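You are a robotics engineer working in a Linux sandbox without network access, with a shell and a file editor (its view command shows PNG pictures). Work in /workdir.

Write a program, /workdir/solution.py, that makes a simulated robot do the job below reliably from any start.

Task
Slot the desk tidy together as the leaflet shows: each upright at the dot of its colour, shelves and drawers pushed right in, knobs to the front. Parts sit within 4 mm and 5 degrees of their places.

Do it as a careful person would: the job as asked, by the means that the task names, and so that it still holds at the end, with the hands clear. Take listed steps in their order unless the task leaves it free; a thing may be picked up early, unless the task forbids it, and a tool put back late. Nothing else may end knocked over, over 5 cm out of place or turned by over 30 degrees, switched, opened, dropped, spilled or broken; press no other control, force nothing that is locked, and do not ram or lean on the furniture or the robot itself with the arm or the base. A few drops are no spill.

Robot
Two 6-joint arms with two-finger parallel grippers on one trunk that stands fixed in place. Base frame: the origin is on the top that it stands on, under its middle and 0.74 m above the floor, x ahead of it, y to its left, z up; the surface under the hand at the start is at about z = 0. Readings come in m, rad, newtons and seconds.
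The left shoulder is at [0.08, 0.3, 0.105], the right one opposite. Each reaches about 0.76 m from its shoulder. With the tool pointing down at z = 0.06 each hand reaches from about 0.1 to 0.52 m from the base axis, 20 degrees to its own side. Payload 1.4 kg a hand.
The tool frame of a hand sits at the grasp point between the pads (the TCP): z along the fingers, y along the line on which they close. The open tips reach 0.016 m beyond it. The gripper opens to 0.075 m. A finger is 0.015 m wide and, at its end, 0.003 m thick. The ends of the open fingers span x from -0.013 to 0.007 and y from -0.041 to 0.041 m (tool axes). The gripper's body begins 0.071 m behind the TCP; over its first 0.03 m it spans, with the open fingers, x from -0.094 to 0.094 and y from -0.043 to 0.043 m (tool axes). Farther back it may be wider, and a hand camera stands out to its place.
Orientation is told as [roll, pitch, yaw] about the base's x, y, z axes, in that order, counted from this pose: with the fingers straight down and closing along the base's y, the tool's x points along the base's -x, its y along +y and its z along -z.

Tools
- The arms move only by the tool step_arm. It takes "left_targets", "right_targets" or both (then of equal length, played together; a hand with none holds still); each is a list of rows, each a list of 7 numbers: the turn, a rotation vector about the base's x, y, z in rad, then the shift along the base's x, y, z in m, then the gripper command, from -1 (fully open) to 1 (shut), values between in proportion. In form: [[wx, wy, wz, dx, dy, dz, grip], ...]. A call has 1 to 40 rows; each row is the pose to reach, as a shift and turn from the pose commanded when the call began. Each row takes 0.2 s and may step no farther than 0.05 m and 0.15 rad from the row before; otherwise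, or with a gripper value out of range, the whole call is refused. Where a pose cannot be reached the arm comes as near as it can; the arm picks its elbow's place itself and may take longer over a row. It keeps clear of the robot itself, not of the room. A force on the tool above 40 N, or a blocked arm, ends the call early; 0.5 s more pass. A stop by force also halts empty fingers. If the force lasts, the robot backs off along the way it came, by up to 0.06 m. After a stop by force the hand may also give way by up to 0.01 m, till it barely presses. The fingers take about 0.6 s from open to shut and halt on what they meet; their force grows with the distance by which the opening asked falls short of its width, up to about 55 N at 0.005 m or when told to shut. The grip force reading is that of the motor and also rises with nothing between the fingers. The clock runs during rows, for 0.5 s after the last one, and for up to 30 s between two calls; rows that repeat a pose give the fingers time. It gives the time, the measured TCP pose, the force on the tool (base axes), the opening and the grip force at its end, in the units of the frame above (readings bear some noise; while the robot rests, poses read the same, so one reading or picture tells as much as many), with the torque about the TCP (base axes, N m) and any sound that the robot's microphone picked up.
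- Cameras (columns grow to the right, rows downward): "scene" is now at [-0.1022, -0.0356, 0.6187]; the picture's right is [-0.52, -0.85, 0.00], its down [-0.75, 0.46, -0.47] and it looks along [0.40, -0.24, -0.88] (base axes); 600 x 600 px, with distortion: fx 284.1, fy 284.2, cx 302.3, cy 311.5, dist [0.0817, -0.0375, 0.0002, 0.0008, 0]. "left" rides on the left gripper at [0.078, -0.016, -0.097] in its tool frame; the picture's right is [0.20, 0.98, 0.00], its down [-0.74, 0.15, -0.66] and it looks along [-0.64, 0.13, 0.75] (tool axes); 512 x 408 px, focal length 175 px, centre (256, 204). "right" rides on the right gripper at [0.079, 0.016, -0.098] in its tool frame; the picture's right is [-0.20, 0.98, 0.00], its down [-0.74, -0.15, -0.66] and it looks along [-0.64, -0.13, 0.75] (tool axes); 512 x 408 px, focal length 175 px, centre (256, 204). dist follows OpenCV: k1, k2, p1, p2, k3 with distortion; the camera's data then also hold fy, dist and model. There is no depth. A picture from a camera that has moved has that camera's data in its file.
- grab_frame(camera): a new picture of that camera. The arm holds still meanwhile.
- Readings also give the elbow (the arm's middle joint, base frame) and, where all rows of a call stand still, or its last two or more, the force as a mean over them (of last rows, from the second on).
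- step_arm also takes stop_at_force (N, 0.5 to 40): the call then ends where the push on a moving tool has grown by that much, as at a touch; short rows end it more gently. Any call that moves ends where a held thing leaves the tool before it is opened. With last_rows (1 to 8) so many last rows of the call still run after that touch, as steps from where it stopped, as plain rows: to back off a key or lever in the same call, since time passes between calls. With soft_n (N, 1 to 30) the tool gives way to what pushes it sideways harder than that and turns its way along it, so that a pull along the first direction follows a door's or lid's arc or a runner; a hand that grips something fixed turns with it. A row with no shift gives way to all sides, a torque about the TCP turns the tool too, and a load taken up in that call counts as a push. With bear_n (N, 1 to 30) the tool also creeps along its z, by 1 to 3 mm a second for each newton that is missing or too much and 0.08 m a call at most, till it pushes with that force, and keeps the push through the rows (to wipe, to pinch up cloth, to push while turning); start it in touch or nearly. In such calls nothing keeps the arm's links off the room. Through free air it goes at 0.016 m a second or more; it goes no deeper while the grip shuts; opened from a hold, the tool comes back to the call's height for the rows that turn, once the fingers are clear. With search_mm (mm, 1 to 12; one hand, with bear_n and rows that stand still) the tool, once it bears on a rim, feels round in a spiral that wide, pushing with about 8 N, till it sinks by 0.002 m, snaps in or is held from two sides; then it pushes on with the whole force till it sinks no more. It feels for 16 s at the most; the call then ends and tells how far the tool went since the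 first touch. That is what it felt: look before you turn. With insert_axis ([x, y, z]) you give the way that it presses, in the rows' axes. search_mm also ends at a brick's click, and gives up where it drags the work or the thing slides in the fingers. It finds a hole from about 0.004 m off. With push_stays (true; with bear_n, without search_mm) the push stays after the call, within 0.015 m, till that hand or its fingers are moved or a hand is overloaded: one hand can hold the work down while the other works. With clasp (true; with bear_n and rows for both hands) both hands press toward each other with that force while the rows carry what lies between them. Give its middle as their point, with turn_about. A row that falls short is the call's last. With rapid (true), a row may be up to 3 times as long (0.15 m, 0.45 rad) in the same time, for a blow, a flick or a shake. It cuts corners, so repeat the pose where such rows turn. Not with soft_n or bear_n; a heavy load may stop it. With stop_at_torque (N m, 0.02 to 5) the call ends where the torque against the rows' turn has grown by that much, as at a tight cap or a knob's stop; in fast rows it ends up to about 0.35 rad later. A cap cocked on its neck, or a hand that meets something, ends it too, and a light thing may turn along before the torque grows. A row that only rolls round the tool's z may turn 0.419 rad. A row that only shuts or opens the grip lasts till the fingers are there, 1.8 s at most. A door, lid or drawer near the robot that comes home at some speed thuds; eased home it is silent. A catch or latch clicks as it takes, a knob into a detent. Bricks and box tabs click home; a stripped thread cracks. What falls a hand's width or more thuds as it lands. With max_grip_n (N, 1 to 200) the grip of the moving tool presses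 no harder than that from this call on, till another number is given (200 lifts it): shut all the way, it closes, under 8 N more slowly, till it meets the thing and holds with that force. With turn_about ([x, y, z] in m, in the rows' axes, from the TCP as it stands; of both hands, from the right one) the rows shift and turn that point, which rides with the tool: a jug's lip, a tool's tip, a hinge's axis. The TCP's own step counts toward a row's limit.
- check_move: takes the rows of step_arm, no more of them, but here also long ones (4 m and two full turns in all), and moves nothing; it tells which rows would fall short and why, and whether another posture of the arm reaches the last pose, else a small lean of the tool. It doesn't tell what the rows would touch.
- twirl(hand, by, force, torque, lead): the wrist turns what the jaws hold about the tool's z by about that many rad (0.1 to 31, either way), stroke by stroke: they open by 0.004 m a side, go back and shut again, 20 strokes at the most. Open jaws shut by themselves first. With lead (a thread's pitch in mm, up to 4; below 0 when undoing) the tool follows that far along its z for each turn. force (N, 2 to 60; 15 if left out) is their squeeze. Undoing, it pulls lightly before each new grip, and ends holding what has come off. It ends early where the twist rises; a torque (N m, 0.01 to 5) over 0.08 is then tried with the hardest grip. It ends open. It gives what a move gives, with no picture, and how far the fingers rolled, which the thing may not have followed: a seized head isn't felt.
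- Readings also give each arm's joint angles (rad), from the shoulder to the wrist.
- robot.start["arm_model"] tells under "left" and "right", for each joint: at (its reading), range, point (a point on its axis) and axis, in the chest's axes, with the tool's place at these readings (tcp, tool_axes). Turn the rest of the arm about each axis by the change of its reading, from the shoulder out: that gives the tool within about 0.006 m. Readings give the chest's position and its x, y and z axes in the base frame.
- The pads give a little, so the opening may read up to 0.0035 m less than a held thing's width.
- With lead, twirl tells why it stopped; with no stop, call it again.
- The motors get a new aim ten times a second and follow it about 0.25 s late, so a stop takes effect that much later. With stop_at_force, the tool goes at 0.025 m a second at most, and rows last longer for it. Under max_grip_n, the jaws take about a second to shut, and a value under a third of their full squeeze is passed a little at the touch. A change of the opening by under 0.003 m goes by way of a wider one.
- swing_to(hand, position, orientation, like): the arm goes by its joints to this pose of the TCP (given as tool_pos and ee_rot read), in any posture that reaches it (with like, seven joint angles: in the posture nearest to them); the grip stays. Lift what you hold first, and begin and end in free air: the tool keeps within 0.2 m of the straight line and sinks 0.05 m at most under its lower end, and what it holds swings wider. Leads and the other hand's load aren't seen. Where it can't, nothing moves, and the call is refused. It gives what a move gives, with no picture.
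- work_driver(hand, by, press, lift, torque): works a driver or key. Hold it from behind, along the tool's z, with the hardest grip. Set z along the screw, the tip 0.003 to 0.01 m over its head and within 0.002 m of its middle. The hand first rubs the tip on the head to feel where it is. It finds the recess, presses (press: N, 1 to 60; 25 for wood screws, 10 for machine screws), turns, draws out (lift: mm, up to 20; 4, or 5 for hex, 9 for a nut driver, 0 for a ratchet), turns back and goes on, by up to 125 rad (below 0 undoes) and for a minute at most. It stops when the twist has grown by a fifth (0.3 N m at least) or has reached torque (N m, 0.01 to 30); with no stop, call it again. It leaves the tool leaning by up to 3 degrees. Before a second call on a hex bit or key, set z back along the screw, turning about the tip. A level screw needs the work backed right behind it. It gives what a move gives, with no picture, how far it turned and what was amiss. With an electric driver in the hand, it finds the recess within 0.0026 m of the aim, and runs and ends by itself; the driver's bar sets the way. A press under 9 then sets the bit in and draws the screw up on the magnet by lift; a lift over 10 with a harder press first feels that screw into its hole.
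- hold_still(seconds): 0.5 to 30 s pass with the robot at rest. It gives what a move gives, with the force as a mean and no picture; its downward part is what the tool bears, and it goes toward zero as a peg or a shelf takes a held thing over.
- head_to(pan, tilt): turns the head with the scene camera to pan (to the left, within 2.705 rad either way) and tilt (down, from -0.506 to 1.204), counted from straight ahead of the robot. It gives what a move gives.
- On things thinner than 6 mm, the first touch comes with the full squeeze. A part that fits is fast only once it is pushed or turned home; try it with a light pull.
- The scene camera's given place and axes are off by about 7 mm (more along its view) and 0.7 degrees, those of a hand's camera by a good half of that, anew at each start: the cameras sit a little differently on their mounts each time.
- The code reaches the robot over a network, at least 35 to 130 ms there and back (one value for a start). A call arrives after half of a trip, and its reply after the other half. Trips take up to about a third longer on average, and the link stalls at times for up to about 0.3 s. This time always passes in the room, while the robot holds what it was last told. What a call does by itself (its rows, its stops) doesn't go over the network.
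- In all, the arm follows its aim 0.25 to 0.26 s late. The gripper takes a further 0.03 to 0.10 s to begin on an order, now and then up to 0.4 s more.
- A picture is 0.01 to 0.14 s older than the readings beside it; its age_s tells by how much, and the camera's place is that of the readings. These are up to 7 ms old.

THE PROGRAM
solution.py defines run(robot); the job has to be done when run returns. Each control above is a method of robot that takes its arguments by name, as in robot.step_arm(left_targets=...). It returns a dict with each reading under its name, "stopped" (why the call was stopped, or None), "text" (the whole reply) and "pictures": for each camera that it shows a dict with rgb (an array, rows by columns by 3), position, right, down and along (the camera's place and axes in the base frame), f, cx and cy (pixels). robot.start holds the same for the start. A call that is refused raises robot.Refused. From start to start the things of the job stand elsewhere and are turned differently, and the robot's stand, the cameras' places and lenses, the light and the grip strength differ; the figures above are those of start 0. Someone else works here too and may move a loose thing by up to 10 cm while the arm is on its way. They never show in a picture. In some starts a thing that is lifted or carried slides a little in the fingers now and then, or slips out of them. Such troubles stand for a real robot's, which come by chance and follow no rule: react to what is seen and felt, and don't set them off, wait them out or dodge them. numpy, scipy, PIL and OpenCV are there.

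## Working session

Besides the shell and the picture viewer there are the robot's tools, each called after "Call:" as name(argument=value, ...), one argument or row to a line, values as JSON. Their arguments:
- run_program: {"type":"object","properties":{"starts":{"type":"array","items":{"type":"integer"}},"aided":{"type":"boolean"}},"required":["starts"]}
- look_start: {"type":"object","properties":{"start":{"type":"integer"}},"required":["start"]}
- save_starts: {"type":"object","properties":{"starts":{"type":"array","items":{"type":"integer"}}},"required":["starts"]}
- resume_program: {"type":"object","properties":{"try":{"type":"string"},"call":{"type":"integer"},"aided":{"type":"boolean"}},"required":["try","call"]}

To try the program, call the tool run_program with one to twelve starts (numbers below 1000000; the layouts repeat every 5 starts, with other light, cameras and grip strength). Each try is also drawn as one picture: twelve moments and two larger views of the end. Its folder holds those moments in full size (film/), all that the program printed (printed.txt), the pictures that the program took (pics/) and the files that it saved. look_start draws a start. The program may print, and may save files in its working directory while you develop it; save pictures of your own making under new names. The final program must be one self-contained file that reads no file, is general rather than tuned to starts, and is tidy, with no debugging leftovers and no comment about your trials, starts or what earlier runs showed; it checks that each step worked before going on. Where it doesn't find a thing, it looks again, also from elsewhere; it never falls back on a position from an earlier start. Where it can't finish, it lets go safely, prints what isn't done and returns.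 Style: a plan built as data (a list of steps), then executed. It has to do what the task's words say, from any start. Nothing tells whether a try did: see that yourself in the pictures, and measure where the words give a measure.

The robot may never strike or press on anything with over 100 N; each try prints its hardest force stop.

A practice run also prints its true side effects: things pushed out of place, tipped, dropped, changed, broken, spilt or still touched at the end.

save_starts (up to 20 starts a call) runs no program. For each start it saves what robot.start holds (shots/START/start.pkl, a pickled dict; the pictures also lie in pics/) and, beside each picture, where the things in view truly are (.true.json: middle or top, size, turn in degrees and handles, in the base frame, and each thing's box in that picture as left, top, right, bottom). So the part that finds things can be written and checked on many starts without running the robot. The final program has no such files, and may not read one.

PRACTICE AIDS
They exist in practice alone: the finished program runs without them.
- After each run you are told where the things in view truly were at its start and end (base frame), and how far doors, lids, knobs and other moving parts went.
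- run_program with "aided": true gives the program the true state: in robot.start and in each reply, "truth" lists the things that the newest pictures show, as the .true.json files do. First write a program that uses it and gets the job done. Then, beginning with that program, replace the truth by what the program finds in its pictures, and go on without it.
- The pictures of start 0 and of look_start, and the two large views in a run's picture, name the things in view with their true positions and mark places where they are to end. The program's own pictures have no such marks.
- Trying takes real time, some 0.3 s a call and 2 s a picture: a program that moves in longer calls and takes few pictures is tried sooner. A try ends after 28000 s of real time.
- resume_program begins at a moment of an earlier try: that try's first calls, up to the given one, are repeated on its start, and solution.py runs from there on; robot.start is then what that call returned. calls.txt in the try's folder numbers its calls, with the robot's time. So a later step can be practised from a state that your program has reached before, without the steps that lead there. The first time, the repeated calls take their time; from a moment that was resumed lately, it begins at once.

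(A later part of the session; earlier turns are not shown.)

View /workdir/runs/032_start146/film.png

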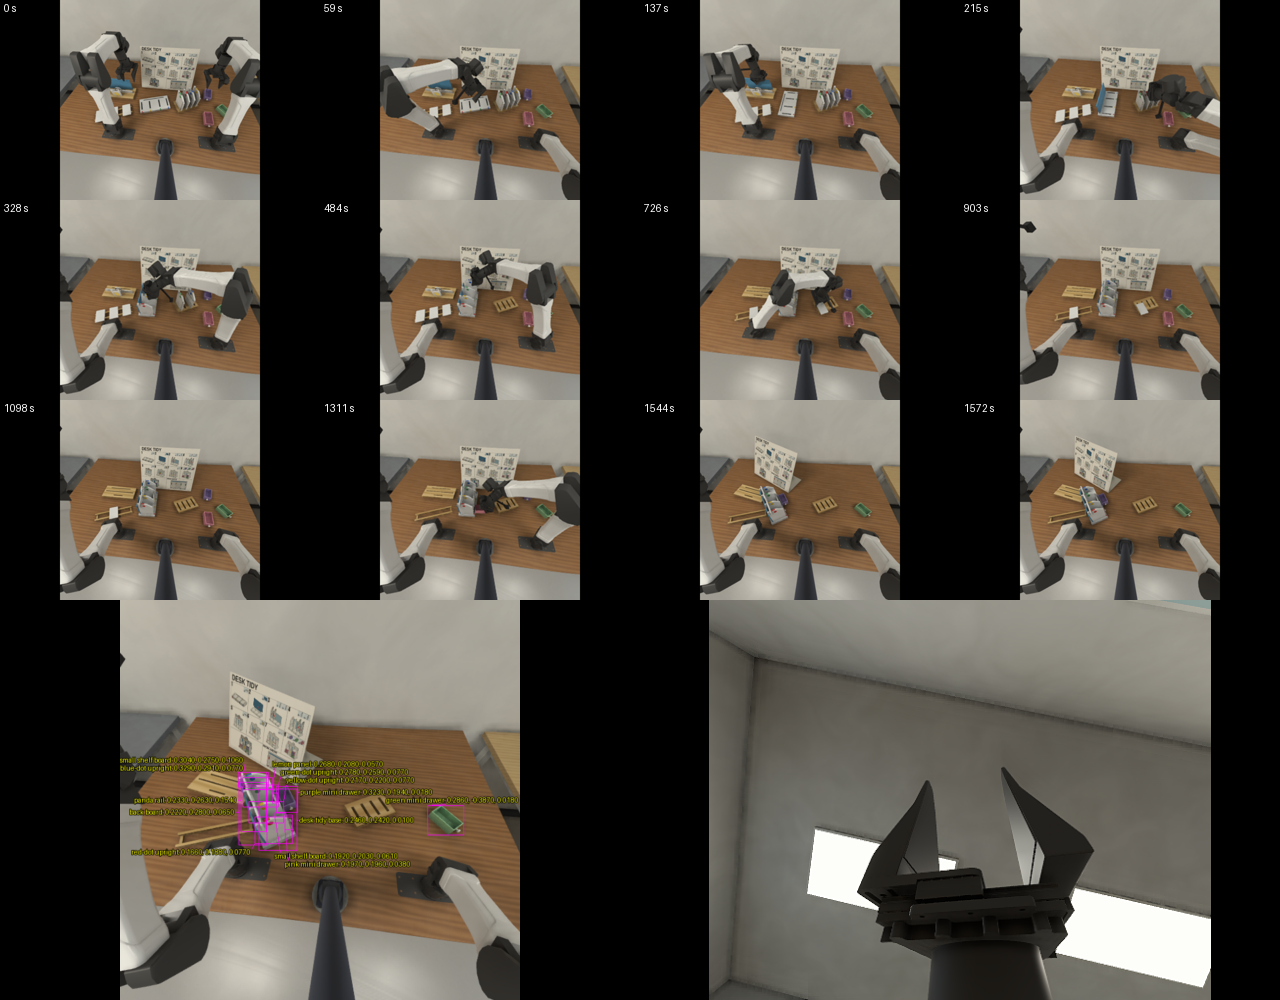

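```bash
cd /workdir && cat src/j_kinds.py src/k_choose.py
```

```text
# ---------------------------------------------------------------- how each kind of part is held and fitted

@dataclass(frozen=True, eq=False)
class Grip:
    """The tool's pose on a part, the fingers' opening round it and on it (mm), the most that it is worth,
    and the direction in which the open fingers come off."""

    pose: np.ndarray
    opening: float
    thickness: float
    worth: float = 0.25
    way_out: tuple = (0, 0, 1)


@dataclass(frozen=True, eq=False)
class Kind:
    """Lengths are in mm, angles in degrees and forces in N; poses and points are in the part's own frame.

    grips serve for fitting the part, spare_grips and waists only for moving it; lift takes it out of its holder.
    end is the middle of the end that goes in first, with x across the part's thickness, y along the end and
    z the way in. half is that end's half size, depth the way from the slot's mouth to home, and least_hold
    how far it has to be in before it is let go. push_at is where the fingertips push it home.
    The rest tells a Tuck how to go about it: which corners may lead, how the part is tilted and set in from
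    the walls, from how far it comes, how it touches and pushes, and how it is shifted in each new try.
    """

    grips: list
    lift: float
    end: np.ndarray = None
    half: tuple = (0, 0)
    depth: float = 0
    least_hold: float = 0
    run_up: float = 6
    stand_off: float = 0
    corners: tuple = ((1, 1), (-1, -1), (1, -1), (-1, 1))
    tilt: tuple = (6, 0)
    inset: tuple = (3, 0)
    backing: float = 0
    weigh: float = 0
    touch: tuple = (1.5, 1.5)
    force: float = 1.5
    wiggle: float = 0.7
    push_at: tuple = None
    spare_grips: tuple = ()
    waists: tuple = ()
    offsets: tuple = (0, 0, -1, 1, 1, -1, 0, 0)
    straddle: float = 0

    @property
    def slides_level(self):
        return abs(self.end[2, 2]) < 0.5


def end_frame(point, across, way):
    return at(*point) @ frame(np.c_[across, cross(way, across), way])


def plate_grips(opening, *rows):
    """Grips from above on a plate that faces y, looking along it either way: (offset, height, lean)."""
    return [Grip(grip_pose((side * x, 0, z), 90 - 90 * side, lean), opening, 6)
            for x, z, lean in rows for side in (1, -1)]


def tip_grips(point, leans, *sizes, facing=90):
    """Grips told by the point where the fingertips come."""
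    return [Grip(grip_pose(point, facing, lean) @ at(z=-16), *sizes) for lean in leans]


def waists(axis, thickness, *points):
    """Places at which a part is so thick along an axis, and may be pinched from any side."""
    return [(axis, thickness, point) for point in points]


@cache
def pinches(kind, shape):
    """The grips on a part's waists with which the open hand stays off the part."""
    grips = []
    for (axis, thickness, point), lean, roll in product(kind.waists, np.arange(0, 360, 22.5) * DEG, (0, np.pi)):
        opening, depth = min(thickness + 20, 75), 3 - 6 * min(abs(np.sin(lean)), abs(np.cos(lean)))
        pose = end_frame(point, np.roll(axis, -1), np.roll(axis, 1)) @ spin(y=lean) @ spin(z=roll) @ at(z=depth - 16)
        edges = np.concatenate([apply(inverse(pose @ at(z=-back)), shape.points) for back in (0, 10, 25)])
        if min(hull.distance(edges).min() for hull in gripper_hulls(opening)) > 2 * MM:
            grips.append(Grip(pose, opening, thickness, 0.25 * (opening - thickness) / 20 + 0.05, tuple(-pose[:3, 2])))
    return grips


def slot_grips(x, y, leans, *sizes):
    """Grips on the base with the fingers in two of its slots."""
    return [Grip(grip_pose((x, side * y - 3, 24), -90 * side, lean), *sizes) for lean in leans for side in (-1, 1)]


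BASE = Kind(
    grips=slot_grips(0, 0, (0, 12, 22, 30, -15), 69, 64) + slot_grips(-66.5, 0, (0, 15, -15), 56, 51, 0.06)
    + slot_grips(66.5, 0, (0, 15, -15), 56, 51, 0.06),
    lift=25)

BOARD = Kind(
    grips=plate_grips(24, (-10, 92, 12), (-10, 92, 0), (-10, 92, 25), (-10, 108, 38), (-10, 108, -12), (-10, 108, 50),
                      (-50, 92, 12), (-50, 108, 38)),
    lift=26, end=end_frame((0, 0, 6), Y, -Z), half=(3, 80), depth=14, least_hold=14, tilt=(7, 3), inset=(3, 4),
    push_at=(0, 0, 124), waists=waists(Y, 6, *grid((-78, 0, 78), [0], (35, 100))))

BOARD_TOP = replace(BOARD, end=end_frame((0, -3, 116), X, -Y), depth=6, force=1, push_at=(0, 3, 118))

UPRIGHT = Kind(
    grips=[Grip(grip_pose((0, y, z), facing, lean), 24, 9) for y, z, facing, lean in (
        (-8, 122, 90, 12), (-8, 124, 90, 0), (-12, 118, 90, 25), (-15, 115, 90, 37), (-20, 110, 90, 50),
        (-25, 105, 90, 62), (8, 126, -90, 0), (8, 126, -90, 15), (8, 126, -90, 30))],
    lift=26, end=end_frame((0, -3, 6), X, -Z), half=(4.5, 33), depth=14, least_hold=14, stand_off=25,
    corners=((1, 1), (-1, 1)), tilt=(7, 7), backing=6, wiggle=1.2, push_at=(0, 9, 148),
    waists=waists(Y, 66, (0, -3, 10)) + waists(X, 9, *grid([0], (-22, 22), (35, 83)), (0, 0, 126)))

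RAIL = Kind(
    grips=plate_grips(24, (0, 48, 15), (0, 48, 0), (-10, 42, 15), (0, 48, 30), (0, 48, 45), (0, 35, 0), (0, 35, 12),
                      (-60, 32, 30), (-60, 32, 45)),
    lift=26, end=end_frame((0, 0, 14), Y, -Z), half=(3, 100), depth=14, least_hold=12, run_up=20, tilt=(8, 0),
    wiggle=0.5, push_at=(0, 0, 66), offsets=(0, 2, -2, 0, -3.5, 3.5, 1, -1), straddle=14,
    waists=waists(Z, 40, *grid((-66, 66), [0], [20])) + waists(Y, 6, *grid((-70, 0, 70), [0], [20])))

PANEL = Kind(
    grips=plate_grips(22, (0, 56, 28), (-10, 58, 15), (-15, 45, 15), (-15, 45, 30), (-22, 68, 0), (0, 56, 45),
                      (-20, 34, 15), (8, 35, 0), (0, 35, 10)),
    lift=26, end=end_frame((0, 0, 0), Y, -Z), half=(3, 35), depth=103, least_hold=25, run_up=8, corners=((1, 1),),
    tilt=(1.5, 0), inset=(2, 0), touch=(-1, 0), push_at=(0, 0, 62),
    waists=waists(X, 70, (0, 0, 12), (0, 0, 37)) + waists(Z, 63, (0, 0, 31.5))
    + waists(Y, 6, *grid((-18, 18), [0], (18, 52))))

SHELF = Kind(
    grips=[grip for lean, y in ((25, -39), (15, -39), (35, -37), (5, -38), (45, -34.5))
           for grip in tip_grips((0, y, -5), [lean], 72, 57)],
    lift=22, end=end_frame((0, 45, 3), -Z, Y), half=(3, 28.5), depth=90, least_hold=22, corners=((1, 1), (-1, 1)),
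    tilt=(7, 0), touch=(3, 1), force=1, wiggle=1.2, push_at=(0, -45, 3),
    spare_grips=tip_grips((0, 38, -2), (0, -15, 15, -30), 72, 57)
    + tip_grips((0, 0, 2), (0, 15, 30, -15), 72, 57, 0.03),
    waists=waists(X, 57, *grid([0], (-28, 0, 28), [3])) + waists(Z, 6, *grid((-12, 12), (-28, 28), [3])))

DRAWER = Kind(
    grips=tip_grips((0, -32, 8), (25, 35, 15, 45, 5), 68, 49),
    lift=22, end=end_frame((0, 44, 17.5), X, Y), half=(24.5, 17.5), depth=89, least_hold=34, corners=((1, 1), (-1, 1)),
    tilt=(6, 6), inset=(2, 5), weigh=0.8, touch=(4, 0.6), force=1, push_at=(0, -56, 18),
    spare_grips=tip_grips((0, 0, 8), (0, 20, -20, 40), 68, 49) + tip_grips((0, 30, 8), (0, -20, -35), 68, 49)
    + [grip for x in (-23, 23) for grip in tip_grips((x, 0, 19), (0, 20, -20, 40), 16, 3, 0.05)]
    + [grip for facing in (0, 180) for grip in tip_grips((0, 42.5, 22), (0, 20, 35), 16, 3, 0.05, facing=facing)],
    waists=waists(X, 49, *grid([0], (-28, 0, 28), [17])) + waists(Z, 35, *grid((-12, 12), (-28, 28), [17.5])))


@dataclass(frozen=True, eq=False)
class Step:
    """One line of the plan: an action, and for a part: which ones would do, their kind and the home in the base."""

    title: str
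    action: object
    parts: tuple = ()
    kind: Kind = None
    home: np.ndarray = None

    @cached_property
    def mouth(self):
        """Where the part's leading end enters, in the base's frame."""
        return self.home @ self.kind.end @ at(z=-self.kind.depth)

    def seat(self, depth, corner=(0, 0)):
        """The part's pose in the base at some depth, tilted so that a corner leads."""
        tilt = np.multiply(self.kind.tilt, corner) * DEG
        return self.mouth @ at(z=depth) @ spin(tilt[1], -tilt[0]) @ inverse(self.kind.end)

    def depth_of(self, seat):
        """How far in the middle of the leading end is, for a pose of the part in the base."""
        return (inverse(self.mouth) @ seat @ self.kind.end)[2, 3] / MM


# ---------------------------------------------------------------- choosing hands, grips and places

AMPLE, ENOUGH, SCANT = 0.02, 0.0, -0.04
FARTHEST = 0.45


@dataclass(eq=False)
class Hold:
    """A hand and its grip on a part, and how deep the part can be held in its slot.

    Once the part is taken, origin is the carrier and seat that it came from. first_seat is its pose in the hand
    as it was taken, and last_seat that after it last slid.
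    """

    arm: Arm
    part: Thing
    kind: Kind
    grip: Grip
    depth: float = 0
    origin: tuple = None
    first_seat: np.ndarray = None
    last_seat: np.ndarray = None
    troubles: int = 0

    @property
    def is_firm(self):
        return abs(self.arm.opening / MM - self.grip.thickness + 0.7) < min(2.5, self.grip.thickness / 2)

    @property
    def tool(self):
        """The tool's pose for taking the part from where it stands."""
        return self.part.pose @ self.grip.pose


def built_before(bench, step):
    """What stands in the base when a step comes up, in the base's frame."""
    earlier = [(bench.things[done.parts[0]].shape.hull, done.home) for done in FITTINGS[:FITTINGS.index(step)]]
    return [(bench.base.shape.hull, np.eye(4)), *earlier]


@cache
def held_depths(bench, step):
    """For each grip: how far the part can go in before the fingers, opened a little, would meet the tidy."""
    kind, depths = step.kind, np.r_[0:step.kind.depth:2, step.kind.depth]
    found = []
    for grip in kind.grips:
        skin = apply(grip.pose, gripper_skin(grip.thickness + 8))
        gaps = gaps_to(built_before(bench, step), np.array([apply(step.seat(depth), skin) for depth in depths])).min(0)
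        found.append(np.r_[-1, depths][np.argmin(np.r_[gaps, 0] > 2.5 * MM)])
    return found


def standing_poses(pose, kind):
    """The part's poses that the hand has to reach exactly to take it up or put it down."""
    return np.stack([pose, at(z=kind.lift / 2) @ pose], axis=-3)


def fitting_poses(step, depth):
    """The part's seats that the hand has to reach, for each corner that may lead: tilted before the mouth, and in."""
    return np.array([[step.seat(-step.kind.run_up, corner), step.seat(0), step.seat(depth)]
                     for corner in step.kind.corners[:2]])


def rooms_at(bench, grips, poses):
    """The least room that each hand has with each grip over the last axis of some poses of a part."""
    return np.array([[hand_room(arm, poses @ grip.pose).min(-1) for grip in grips] for arm in bench.arms])


def is_clear(bench, hold, poses, margin, but=()):
    """Whether the open hand stays off everything else at some poses of the part."""
    sweep = Sweep(hold.arm, bench.obstacles([hold.part, hold.arm, *but]), hold.grip.opening * MM)
    return sweep.gaps(hold.arm.link.joints(poses @ hold.grip.pose)).min() > margin


def takings(bench, part, kind, grips, but=()):
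    """The room that each hand has with each grip to take a part from where it stands; -1 where it cannot."""
    poses, margin = standing_poses(part.pose, kind), -1.5 * MM if part.carrier is Ground else MM
    rooms = rooms_at(bench, grips, poses)
    for (a, g), room in np.ndenumerate(rooms):
        hold = Hold(bench.arms[a], part, kind, grips[g])
        if room <= SCANT or part.carrier is hold.arm or not is_clear(bench, hold, poses, margin, but):
            rooms[a, g] = -1
        elif part.root.carrier is not None:
            rooms[a, g] = min(room, hand_room(hold.arm, over(hold, 35)) + 0.03)
    return rooms


def fittings(bench, step, bases):
    """The room that each hand has with each grip to fit a part, for some poses of the base."""
    return np.hstack([rooms_at(bench, [grip], bases[:, None, None] @ fitting_poses(step, depth)).max(-1)
                      - (depth < step.kind.least_hold)
                      for grip, depth in zip(step.kind.grips, held_depths(bench, step))])


def merit(grips, taking, putting):
    """How good each hand and grip is (first two axes): its least room, counted less for later grips."""
    rank = np.arange(len(grips))[:, None] / len(grips)
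    room = np.minimum(np.minimum(taking[..., None], putting) + 0.02, [[grip.worth] for grip in grips])
    return np.minimum(room, room * (1 - 0.3 * rank))


def best_hold(bench, step, parts, least, anywhere=False):
    """The best way to take one of some parts from where it stands (or from anywhere) into its place."""
    kind, options = step.kind, []
    fitting = fittings(bench, step, bench.base.pose[None])
    for part in parts:
        taking = np.ones(fitting.shape[:2]) if anywhere else takings(bench, part, kind, kind.grips)
        options += [(score, Hold(bench.arms[a], part, kind, kind.grips[g], held_depths(bench, step)[g]))
                    for (a, g, _), score in np.ndenumerate(merit(kind.grips, taking, fitting)) if score > least]
    for (hold,) in best_first(options):
        poses = bench.base.pose @ fitting_poses(step, hold.depth)[:, :2]
        roomiest = poses[hand_room(hold.arm, poses @ hold.grip.pose).min(1).argmax()]
        if is_clear(bench, hold, roomiest, 4 * MM + least / 5, bench.arms):
            debug("hold", step.title, hold.part.name, hold.arm.hand, [g is hold.grip for g in kind.grips].index(True), hold.depth)
            return hold
    return None


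def table_poses(bench, shape, xs, headings):
    """Poses for a shape on what surely is table: between the arms' stands, or between things that stand on it."""
    ys = np.concatenate([(-0.38, 0.38), *(thing.corners[:, 1] for thing in bench.standing())])
    rows = grid(xs, np.arange(ys.min(), ys.max(), xs[1] - xs[0]), headings * DEG)
    poses = frames(about(2, rows[:, 2]), rows * (1, 1, 0))
    reach = apply_each(poses, shape.hull.corners)[..., 1]
    return poses[(reach.min(1) > ys.min()) & (reach.max(1) < ys.max())]


def gaps_round(bench, poses, points, but):
    """How far some points of a thing would stay from all else and from the table's back, for each of some poses."""
    placed = apply_each(poses, points)
    return np.minimum(gaps_to(bench.obstacles(but), placed).min(0), FARTHEST + 0.01 - placed[..., 0].max(1))


WORKING_AREA = Hull(np.r_[grid((-111, 111), (-58, 58), (0, 20)), grid((-105, 105), [-150], (25, 60))] * MM)


def table_places(bench, part, lie=np.eye(4)):
    """Free poses on the table for a part that lies in some way, clear of the room that is needed round the base."""
    poses = table_poses(bench, part.shape, np.arange(0.15, 0.42, 0.02), np.arange(-135, -44, 22.5)) @ lie
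    poses[:, 2, 3] -= apply_each(poses, part.shape.hull.corners)[..., 2].min(1)
    poses = poses[gaps_round(bench, poses, part.shape.hull.dots(0.02), [part]) > 0.025]
    return poses[WORKING_AREA.distance(apply(inverse(bench.base.pose), poses[:, :3, 3])) > 0.07]


def stopovers(bench, part, kind):
    """Free places, as (carrier, seat), where a part can be put down and taken up anew."""
    if kind is SHELF:
        places = [(bench.things["shelf rest"], at(x, 0, 14)) for x in (-88, 0, 88)]
        places += [(bench.things[name], at(x, y, 20)) for name, y in (("long holder", -33), ("short holder", -28))
                   for x in (-45, 0, 45)]
        points = part.shape.hull.dots(0.01)
        return [(carrier, seat) for carrier, seat in places
                if gaps_round(bench, (carrier.pose @ seat)[None], points, [part, carrier])[0] > 0.015]
    return [(None, pose) for pose in table_places(bench, part)] if kind is DRAWER else []


def best_stopover(bench, step, parts, spare_grips, least):
    """A hold on one of some parts, and the putting down after which it can be taken to its place."""
    kind, options = step.kind, []
    fitting = fittings(bench, step, bench.base.pose[None])
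    for part in parts:
        places = stopovers(bench, part, kind)
        if not places:
            continue
        grips = [*kind.grips, *spare_grips]
        poses = np.array([seat if carrier is None else carrier.pose @ seat for carrier, seat in places])
        there = rooms_at(bench, grips, standing_poses(poses, kind))
        onward = np.minimum(there[:, :len(kind.grips)] - 0.02, fitting + 0.02).max((0, 1))
        score = merit(grips, takings(bench, part, kind, grips), np.minimum(there, onward) - 0.02)
        score = np.minimum(score, score * (1 - 0.5 * norm(poses[:, :3, 3] - part.pose[:3, 3])))
        options += [(score[a, g, p], Hold(bench.arms[a], part, kind, grips[g]), places[p], poses[p])
                    for a, g, p in np.argwhere(score > least)]
    for hold, place, pose in best_first(options)[:60]:
        with supposing(bench):
            hold.part.put(*place)
            if (is_clear(bench, hold, standing_poses(pose, kind), MM, place[:1])
                    and best_hold(bench, step, [hold.part], least)):
                debug("stopover", hold.part.name, hold.arm.hand, tw(pose))
                return hold, partial(set_down, bench, *place)
    return None


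def meeting_poses(bench, part):
    """Free poses for a part in the air between the arms, none of them far from upright."""
    rotations = Rotation.random(8000, random_state=0).as_matrix()
    rotations = rotations[rotations[:, 2, 2] > 0.6]
    middles = np.random.default_rng(0).uniform((0.22, -0.2, 0.12), (0.42, 0.2, 0.32), (len(rotations), 3))
    poses = frames(rotations, middles) @ shift(*-part.shape.middle)
    return poses[gaps_round(bench, poses, part.shape.hull.dots(0.03), [part, *bench.arms]) > 0.035]


def hands_apart(first, second):
    """How far from each other two hands stay, with two grips on a part, while one of them comes or goes."""
    ways = [inverse(first.pose) @ at(*np.multiply(second.way_out, back)) @ second.pose for back in (0, 20, 40)]
    skins = apply_each(np.array(ways), gripper_skin(second.opening))
    return gaps_to([(hull, np.eye(4)) for hull in gripper_hulls(first.thickness + 10)], skins).min()


def best_handover(bench, step, part, grips, least):
    """A hold on a part, and the holding out after which the other hand can take it on.

    The other hand had best take it straight to its place; it may also pass it back once, or put it down.
    """
    kind, poses, options = step.kind, meeting_poses(bench, part), []
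    may_relay = part.carrier not in bench.arms
    onward = np.minimum(rooms_at(bench, kind.grips, standing_poses(poses, kind)),
                        fittings(bench, step, bench.base.pose[None]))
    for (a, g), taking in np.ndenumerate(takings(bench, part, kind, grips)):
        if taking > least:
            hold, gaps = Hold(bench.arms[a], part, kind, grips[g]), [hands_apart(grips[g], grip) for grip in kind.grips]
            giving = np.minimum(hand_room(hold.arm, poses @ hold.grip.pose), 0.4)
            passing = np.minimum(onward[1 - a], 10 * np.c_[gaps] - 0.04).max(0).clip(min=0 if may_relay else -1)
            scores = np.minimum(np.minimum(giving, passing), min(taking + 0.06, hold.grip.worth))
            scores += 0.1 * (giving + min(taking, hold.grip.worth) - np.abs(poses[:, 1, 3]))
            options += [(scores[p], hold, poses[p]) for p in np.argsort(-scores)[:4] if giving[p] > AMPLE]
    for hold, pose in best_first(options)[:24]:
        with supposing(bench):
            hold.arm.joints, hold.arm.opening = hold.arm.solve(pose @ hold.grip.pose), hold.grip.thickness * MM
            part.put(hold.arm, inverse(hold.grip.pose))
            if is_clear(bench, hold, pose[None], 0.025) and best_move(bench, step, AMPLE, may_relay):
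                debug("handover", part.name, hold.arm.hand, tw(pose), "grip", tw(hold.grip.pose), hold.grip.thickness)
                return hold, partial(hold_out, bench, pose)
    return None


def best_detour(bench, step, part, least):
    """A hold on a part that stands or lies awkwardly, and what to do with it so that it can be taken anew."""
    kind, grips = step.kind, pinches(step.kind, part.shape)
    grips = [grip for grip, rooms in zip(grips, takings(bench, part, kind, grips).T) if rooms.max() > SCANT]
    return (best_stopover(bench, step, [part], grips, ENOUGH)
            or best_handover(bench, step, part, [*kind.grips, *kind.spare_grips, *grips], least))


def best_move(bench, step, least, with_detours):
    """The next move for a step: a hold, and what to do with it first or None if the part can go straight in."""
    parts = bench.loose(step.parts)
    parts = [part for part in parts if part.carrier in bench.arms] or parts
    if hold := best_hold(bench, step, parts, least):
        return hold, None
    if not best_hold(bench, step, parts[:1], least, anywhere=True):
        return None
    detours = (best_detour(bench, step, part, least) for part in parts if with_detours)
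    return best_stopover(bench, step, parts, step.kind.spare_grips, least) or next(filter(None, detours), None)


@contextmanager
def supposing(bench):
    """Lets things and arms be moved in thought only."""
    before = [(thing, dict(vars(thing))) for thing in (*bench.things.values(), *bench.arms)]
    try:
        yield
    finally:
        for thing, state in before:
            vars(thing).update(state)


def fingertip_pushes(bench, step, part, depth, least):
    """Hands and tool poses (in the part's frame) with which the shut fingertips can push it from a depth to home."""
    kind, way, options = step.kind, step.kind.end[:3, 2], []
    seats = np.array([step.seat(depth - 12), step.seat((depth + kind.depth) / 2), step.seat(kind.depth + 1)])
    for facing, lean, roll in product(range(0, 360, 30), range(0, 61, 10), (0, 45, -45, 90, -90)):
        tool = grip_pose(kind.push_at - 5 * Z * kind.slides_level, facing, lean) @ spin(z=roll * DEG) @ at(z=-16)
        tip = apply(tool, grid((-6, 6), (-3, 3), [16]) * MM)
        tool = shift(*way * (np.dot(kind.push_at, way) * MM - (tip @ way).max())) @ tool
        for arm in bench.arms:
            room = hand_room(arm, bench.base.pose @ seats @ tool).min()
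            if room > least + 0.04:
                options.append((min(room, 0.2) + 0.15 * tool[:3, 2] @ way - 0.0004 * abs(roll), arm, tool))
    shank = gripper_skin(0)[gripper_skin(0)[:, 2] < 0]
    for arm, tool in best_first(options):
        joints = arm.link.joints(bench.base.pose @ seats @ tool)
        if (part.shape.hull.distance(apply(tool, shank)).min() > -MM
                and Sweep(arm, bench.obstacles([part]), 0).gaps(joints).min() > 2 * MM):
            debug("push", arm.hand, tool[:3, 2], tool[:3, 0])
            yield arm, tool


def rehearse(bench, pose, least):
    """Whether all parts could be fitted with the base at a pose, the hands having some least room."""
    with supposing(bench):
        bench.base.put(None, pose)
        for step in FITTINGS:
            hold, interlude = best_move(bench, step, least, least < ENOUGH) or (None, None)
            if interlude:
                hold = best_hold(bench, step, [hold.part], least, anywhere=True)
            if hold is None:
                debug("rehearsal fails", step.title, tw(pose))
                return False
            hold.part.put(bench.base, step.home)
            if hold.depth < step.kind.depth and not any(fingertip_pushes(bench, step, hold.part, hold.depth, least)):
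                debug("rehearsal fails to push", step.title, tw(pose))
                return False
    return True


def step_scores(bench, poses):
    """For each step and each of some poses of the base: roughly how much room the hands would have."""
    scores, gone = [], [bench.base]
    for step in FITTINGS:
        kind, fitting, parts = step.kind, fittings(bench, step, poses), bench.loose(step.parts)
        taking = np.array([takings(bench, part, kind, [*kind.grips, *kind.spare_grips], gone) for part in parts])
        score = merit(kind.grips, taking[..., :len(kind.grips)].max(0), fitting).max((0, 1))
        if kind.spare_grips:
            share = np.where(taking.max(2).min(0) > 0, 0.6, 0.35)
            score = np.maximum(score, (share[:, None] * fitting.max(1).clip(max=0.3)).max(0) - 0.02)
        scores.append(np.maximum(score, 0.2 * fitting.max((0, 1)).clip(max=0.3) - 0.1 - (fitting.max((0, 1)) < AMPLE)))
        gone += parts
    return np.array(scores)


def base_poses(bench, points, margin):
    """Poses on the table at which some points of the base stay free, and how far these are from other things."""
    poses = table_poses(bench, bench.base.shape, np.arange(0.22, 0.4, 0.015), np.arange(-172.5, 1, 7.5))
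    poses = poses[gaps_round(bench, poses, points[::12], [bench.base]) > margin]
    gaps = gaps_round(bench, poses, points, [bench.base])
    return poses[gaps > margin], gaps[gaps > margin]


def carries(bench, poses):
    """For each of some poses: the best hold for carrying the base there, and how good that is."""
    putting = rooms_at(bench, BASE.grips, standing_poses(poses, BASE))
    merits = merit(BASE.grips, takings(bench, bench.base, BASE, BASE.grips), putting).reshape(-1, len(poses))
    holds = [Hold(arm, bench.base, BASE, grip) for arm in bench.arms for grip in BASE.grips]
    return [holds[index] for index in merits.argmax(0)], merits.max(0)


def best_base_pose(bench):
    """A free pose for the base at which the hands have most room for all steps."""
    poses, gaps = base_poses(bench, WORKING_AREA.dots(0.02), 0.01)
    scores = step_scores(bench, poses)
    total = scores.min(0) + 0.3 * scores.mean(0) + np.minimum(gaps, 0.03) - 0.03 * (carries(bench, poses)[1] < 0.03)
    total -= 0.15 * np.array([apart(bench.base.pose, pose) for pose in poses])
    best = []
    while len(best) < 14 and total.max(initial=-1) > -0.15:
        best.append(total.argmax())
        distances = np.array([apart(poses[best[-1]], pose) for pose in poses])
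        total -= np.where(distances < 0.03, 9, 0.03 * (distances < 0.1))
    for least, index in product((AMPLE, ENOUGH, SCANT / 2), best):
        debug("base pose", tw(poses[index]), round(gaps[index], 3), scores[:, index])
        if rehearse(bench, poses[index], least):
            return poses[index]
    raise Trouble("there is no place for the base at which the hands reach all parts")


def best_carry(bench, goal):
    """A hold on the base and the pose to carry it to: a goal, or else a free one on the way there."""
    poses = np.r_[goal[None], base_poses(bench, bench.base.shape.hull.dots(0.02), 0.02)[0]]
    holds, merits = carries(bench, poses)
    index = np.argmin([apart(pose, goal) for pose in poses] + (merits < 0.03) + 9 * (merits < 0))
    debug("carry", holds[index].arm.hand, round(merits[index], 2), tw(poses[index]))
    if merits[index] < 0:
        raise Trouble("no hand can carry the base")
    return holds[index], poses[index]
```

```bash
cd /workdir && cat src/l_handle.py src/n_run.py
```

```text
# ---------------------------------------------------------------- taking up and putting down

def drawn_back(hold, tool, clearance):
    """A tool pose at the part, drawn back until the fingertips are some mm clear of it."""
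    way_out = hold.part.pose[:3, :3] @ hold.grip.way_out
    depth = min(np.max((hold.part.corners - tool[:3, 3]) @ way_out), 45 * MM)
    return hold.arm.link.eased(shift(*way_out * max(depth + (16 + clearance) * MM, 0)) @ tool)


def over(hold, clearance):
    return drawn_back(hold, hold.tool, clearance)


def check_grip(hold):
    if not hold.is_firm:
        debug("grip", hold.arm.opening)
        raise Trouble(f"the {hold.part.name} is not between the fingers")


def refit_held(bench, hold, view):
    """Learns from a picture whether a part has slid down or swung round in the fingers; tells if it was found."""
    arm, part, fits = hold.arm, hold.part, []
    near_finger = [0, 1, 2] if arm.hand == "left" else [3, 4, 5]
    view.blind = view.covered(apply(arm.pose, gripper_lumps(arm.opening)[near_finger + [6, 7]]), 1)
    others = [thing.body for thing in bench.known() if thing is not part]
    taken, closing = arm.pose @ hold.first_seat, arm.pose[:3, 1]
    up = taken[:3, :3] @ hold.grip.way_out
    pads = frame(np.c_[cross(closing, up), closing, up], apply(arm.pose, 8 * MM * Z))
    for start, shifts, turns, reach in ((arm.pose @ hold.last_seat, (0.7, 0.4, 0.8), (0.5, 0.5, 0.5), 4),
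                                        (at(*-3 * up) @ taken, (2, 0.4, 5), (0.5, 3, 0.5), 24),
                                        (at(*-5 * up) @ taken, (3, 0.5, 9), (0.7, 10, 0.7), 44)):
        fit = Fit(view, [(part.shape, start)], freedom(pads, shifts, turns), others, reach, HeldOutline)
        fits.append((fit.quality - 0.045 * len(fits), fit.motion @ start))
        debug("  held", part.name, round(fit.quality, 2), fit.count, tw(inverse(pads) @ fits[-1][1] @ inverse(taken) @ pads))
        keep("held", view, [(part.shape, start)], others, fit)
        if len(fits) > 1 and max(quality for quality, _ in fits) > 0.62:
            break
    quality, pose = max(fits, key=itemgetter(0))
    if quality > 0.35:
        part.seat = inverse(arm.pose) @ pose
        if quality > fits[0][0]:
            hold.last_seat = part.seat
    return quality > 0.35


def close_in(bench, hold):
    """Brings the open fingers round a part; tells False if that has been moved or the hand cannot get there."""
    arm, part, root, expected = hold.arm, hold.part, hold.part.root, hold.part.pose
    arm.set_fingers(hold.grip.opening * MM)
    bench.reach(arm, over(hold, 35))
    if not bench.sight(arm, root):
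        arm.shun(arm.link.joints(hold.tool))
        if root.carrier is None:
            bench.inspect(root)
        elif root.carrier is Ground:
            seek(bench, root)
        return False
    if apart(expected, part.pose) > 0.025:
        return False
    arm.glide(over(hold, 8))
    view = bench.sight(arm, root)
    if not view or apart(expected, part.pose) > 0.03:
        return False
    if part is not root and not bench.refit(view, part, SEATED, 0.35):
        seek(bench, part)
        return False
    if arm.settle(over(hold, 6), tolerance=1.3 * MM) < 5 * MM:
        arm.glide(hold.tool, 0.005)
        if apart(arm.pose, hold.tool) < 10 * MM:
            return True
        arm.glide(over(hold, 8))
    arm.shun(arm.link.joints(hold.tool))
    return False


def pick(bench, hold):
    """Takes a part up, or out of the other hand; tells False if the hold has to be chosen anew."""
    arm, part, root = hold.arm, hold.part, hold.part.root
    try:
        if not close_in(bench, hold):
            return False
    except Trouble:
        arm.shun(arm.link.joints(hold.tool))
        raise
    arm.set_fingers(0)
    astray = pose_twist(inverse(arm.pose) @ hold.tool)
    debug("gripped", part.name, tw(twist_pose(astray)), arm.opening)
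    hold.origin = bench.hold.origin if bench.hold else (part.carrier, part.seat)
    hold.first_seat = hold.last_seat = twist_pose(astray * (1, 0, 1, 0, 1, 0)) @ inverse(hold.grip.pose)
    if bench.hold and not hold.is_firm:
        arm.set_fingers(hold.grip.opening * MM)
        arm.glide(over(hold, 20))
        return False
    if bench.hold:
        release(bench, arm, hold.first_seat)
    part.put(arm, hold.first_seat)
    bench.hold = hold
    check_grip(hold)
    lifted = at(z=hold.kind.lift) @ arm.pose
    arm.glide(between(arm.pose, lifted, 0.6), 0.004)
    arm.settle(arm.link.eased(lifted, 0), tolerance=4 * MM)
    bench.doubt.widen(root, (1, 1, 0.3))
    check_grip(hold)
    if not refit_held(bench, hold, arm.look()):
        raise Trouble(f"the {part.name} does not show in the hand")
    return True


def release(bench, carrier, seat):
    """Opens the fingers round the held part, which now sits in a carrier or on the table, and lifts them clear."""
    hold, bench.hold = bench.hold, None
    arm, part = hold.arm, hold.part
    arm.relax()
    if carrier is None:
        bench.stand(part, seat, 4)
    else:
        part.put(carrier, seat)
    arm.set_fingers(min(hold.grip.thickness + 10, hold.grip.opening) * MM)
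    arm.glide(drawn_back(hold, arm.pose, 10), 0.006)


def set_down(bench, carrier, seat):
    """Puts the held part down in a carrier or on the table, feeling round a little if it stays up."""
    hold = bench.hold
    arm, part = hold.arm, hold.part

    def tool(x=0, y=0, z=0):
        return at(x, y, z) @ (seat if carrier is None else carrier.pose @ seat) @ inverse(part.seat)

    bench.reach(arm, tool(z=hold.kind.lift))
    check_grip(hold)
    view = arm.look()
    if isinstance(carrier, Thing):
        bench.find(arm, view, carrier)
    refit_held(bench, hold, view)
    for x, y in ((0, 0), (1, 1), (-1, -1), (1, -1), (-1, 1)):
        arm.settle(arm.link.eased(tool(x, y, hold.kind.lift - 5)), tolerance=2 * MM)
        arm.glide(tool(x, y, -4), 0.003)
        if (arm.pose - tool())[2, 3] < 9 * MM:
            break
    release(bench, carrier, seat)
    bench.sight(arm, part.root)


def hold_out(bench, pose):
    """Takes the held part to a pose in the air."""
    hold = bench.hold
    bench.reach(hold.arm, pose @ inverse(hold.part.seat))
    check_grip(hold)
    refit_held(bench, hold, hold.arm.look())


def put_away(bench):
    """Puts the held part back where it came from, or else on the table: upright, or as it hangs from the hand."""
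    hold, choices = bench.hold, [bench.hold.origin]
    for carrier, lie in ((None, np.eye(4)), (Ground, grip_pose((0, 0, 0), 90, 0) @ hold.part.seat)):
        places = table_places(bench, hold.part, lie)
        rooms = hand_room(hold.arm, places @ inverse(hold.part.seat))
        choices += [(carrier, pose) for pose in places[np.argsort(-rooms)[:30:10]]]
    for carrier, seat in choices:
        pose = seat if carrier is None else carrier.pose @ seat
        if bench.hold and hold.is_firm and is_clear(bench, hold, pose[None], -4 * MM):
            with suppress(Trouble):
                set_down(bench, carrier, seat)


def place_base(bench, step):
    """Carries the base to where the hands have room for all steps."""
    for _ in range(4):
        goal = best_base_pose(bench)
        hold, pose = best_carry(bench, goal)
        if pick(bench, hold):
            set_down(bench, None, pose)
            if apart(pose, goal) < 0.02 and rehearse(bench, bench.base.pose, SCANT / 2):
                return
    raise Trouble("the base cannot be brought within reach")


def fetch(bench, step):
    """Takes up a part for a step, by way of another place or hand if it cannot go straight to the tidy."""
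    for _ in range(10):
        moves = (best_move(bench, step, least, least < ENOUGH) for least in (ENOUGH, SCANT / 4, SCANT))
        move = next(filter(None, moves), None)
        if move is None:
            raise Trouble(f"no hand can bring the {step.parts[0]} to its place")
        hold, interlude = move
        if pick(bench, hold):
            if interlude is None:
                return
            interlude()
    raise Trouble(f"the {step.parts[0]} cannot be taken up")


# ---------------------------------------------------------------- the plan

def fitting(title, parts, kind, home):
    return Step(title, fit_part, parts, kind, home)


FITTINGS = [
    fitting("stand the back board in the base", ("back board",), BOARD, at(y=BOARD_Y)),
    *[fitting(f"stand the {colour} upright at its dot", (colour + " upright",), UPRIGHT, at(x))
      for colour, x in SLOT_X.items()],
    fitting("slot the panda rail over the uprights", ("panda rail",), RAIL, at(0, RAIL_Y, 120)),
    fitting("slide the lemon panel down the middle", ("lemon panel",), PANEL, at(0, PANEL_Y, 20)),
    fitting("push in the left shelf", SHELVES, SHELF, at(-66.5, -3, SHELF_LEVELS[0] + 0.3)),
    fitting("push in the lower right shelf", SHELVES, SHELF, at(66.5, -3, SHELF_LEVELS[0] + 0.3)),
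    fitting("push in the upper right shelf", SHELVES, SHELF, at(66.5, -3, SHELF_LEVELS[1] + 0.3)),
    fitting("push in the pink drawer", ("pink drawer",), DRAWER, at(-66.5, -3, 20)),
    fitting("push in the mint drawer", ("mint drawer",), DRAWER, at(66.5, -3, 20)),
    fitting("push in the purple drawer", ("purple drawer",), DRAWER, at(66.5, -3, SHELF_LEVELS[0] + 6.1)),
]

PLAN = [
    Step("find the parts", survey),
    Step("set the base down within reach", place_base),
    *FITTINGS,
    Step("check the shelves and drawers", check_slides),
    Step("press the back board upright", right_board, kind=BOARD_TOP, home=at(y=BOARD_Y)),
]


# ---------------------------------------------------------------- carrying it out

def recover(bench, step):
    """After trouble: gets hands and things into a state from which a step can begin anew.

    A part that has to go back into a holder's slot stays in the hand for one more try.
    """
    hold = bench.hold
    if hold and hold.is_firm:
        hold.troubles += 1
        if hold.troubles > 1 or hold.kind in (SHELF, DRAWER) or not hold.depth:
            put_away(bench)
    with suppress(Trouble):
        if bench.hold and not hold.is_firm:
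            spot = hold.part.middle
            release(bench, *hold.origin)
            seek(bench, hold.part, spot)
        elif hold is None and step.action is place_base:
            for thing in bench.carried(Ground):
                seek(bench, thing)
            for root in bench.standing():
                bench.inspect(root)
        elif hold is None and step not in bench.fitted:
            for part in bench.loose(step.parts):
                seek(bench, part)
    bench.stand_back()
    if step is FITTINGS[0] and bench.hold is None and not bench.fitted:
        place_base(bench, step)


def attempt(bench, step):
    for tries_left in (3, 2, 1, 0):
        try:
            return step.action(bench, step)
        except Trouble as trouble:
            if not tries_left:
                raise
            print(f"Trying again to {step.title}: {trouble}.")
            debug("TROUBLE", trouble)
            recover(bench, step)


def let_go(bench):
    """Puts away what a hand still holds, and takes both hands clear."""
    if bench.hold:
        put_away(bench)
    if bench.hold and not bench.hold.is_firm:
        with suppress(Trouble):
            release(bench, *bench.hold.origin)
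    for arm in bench.arms:
        with suppress(Trouble):
            bench.park(arm)


def run(robot):
    bench = Bench(robot)
    for number, step in enumerate(PLAN):
        try:
            debug("STEP", number, step.title, checkpoint(bench, number))
            attempt(bench, step)
        except Trouble as trouble:
            let_go(bench)
            print(f"Stopped: {trouble}. Not done:", "; ".join(step.title for step in PLAN[number:]))
            return
    print("The desk tidy is together.")
```

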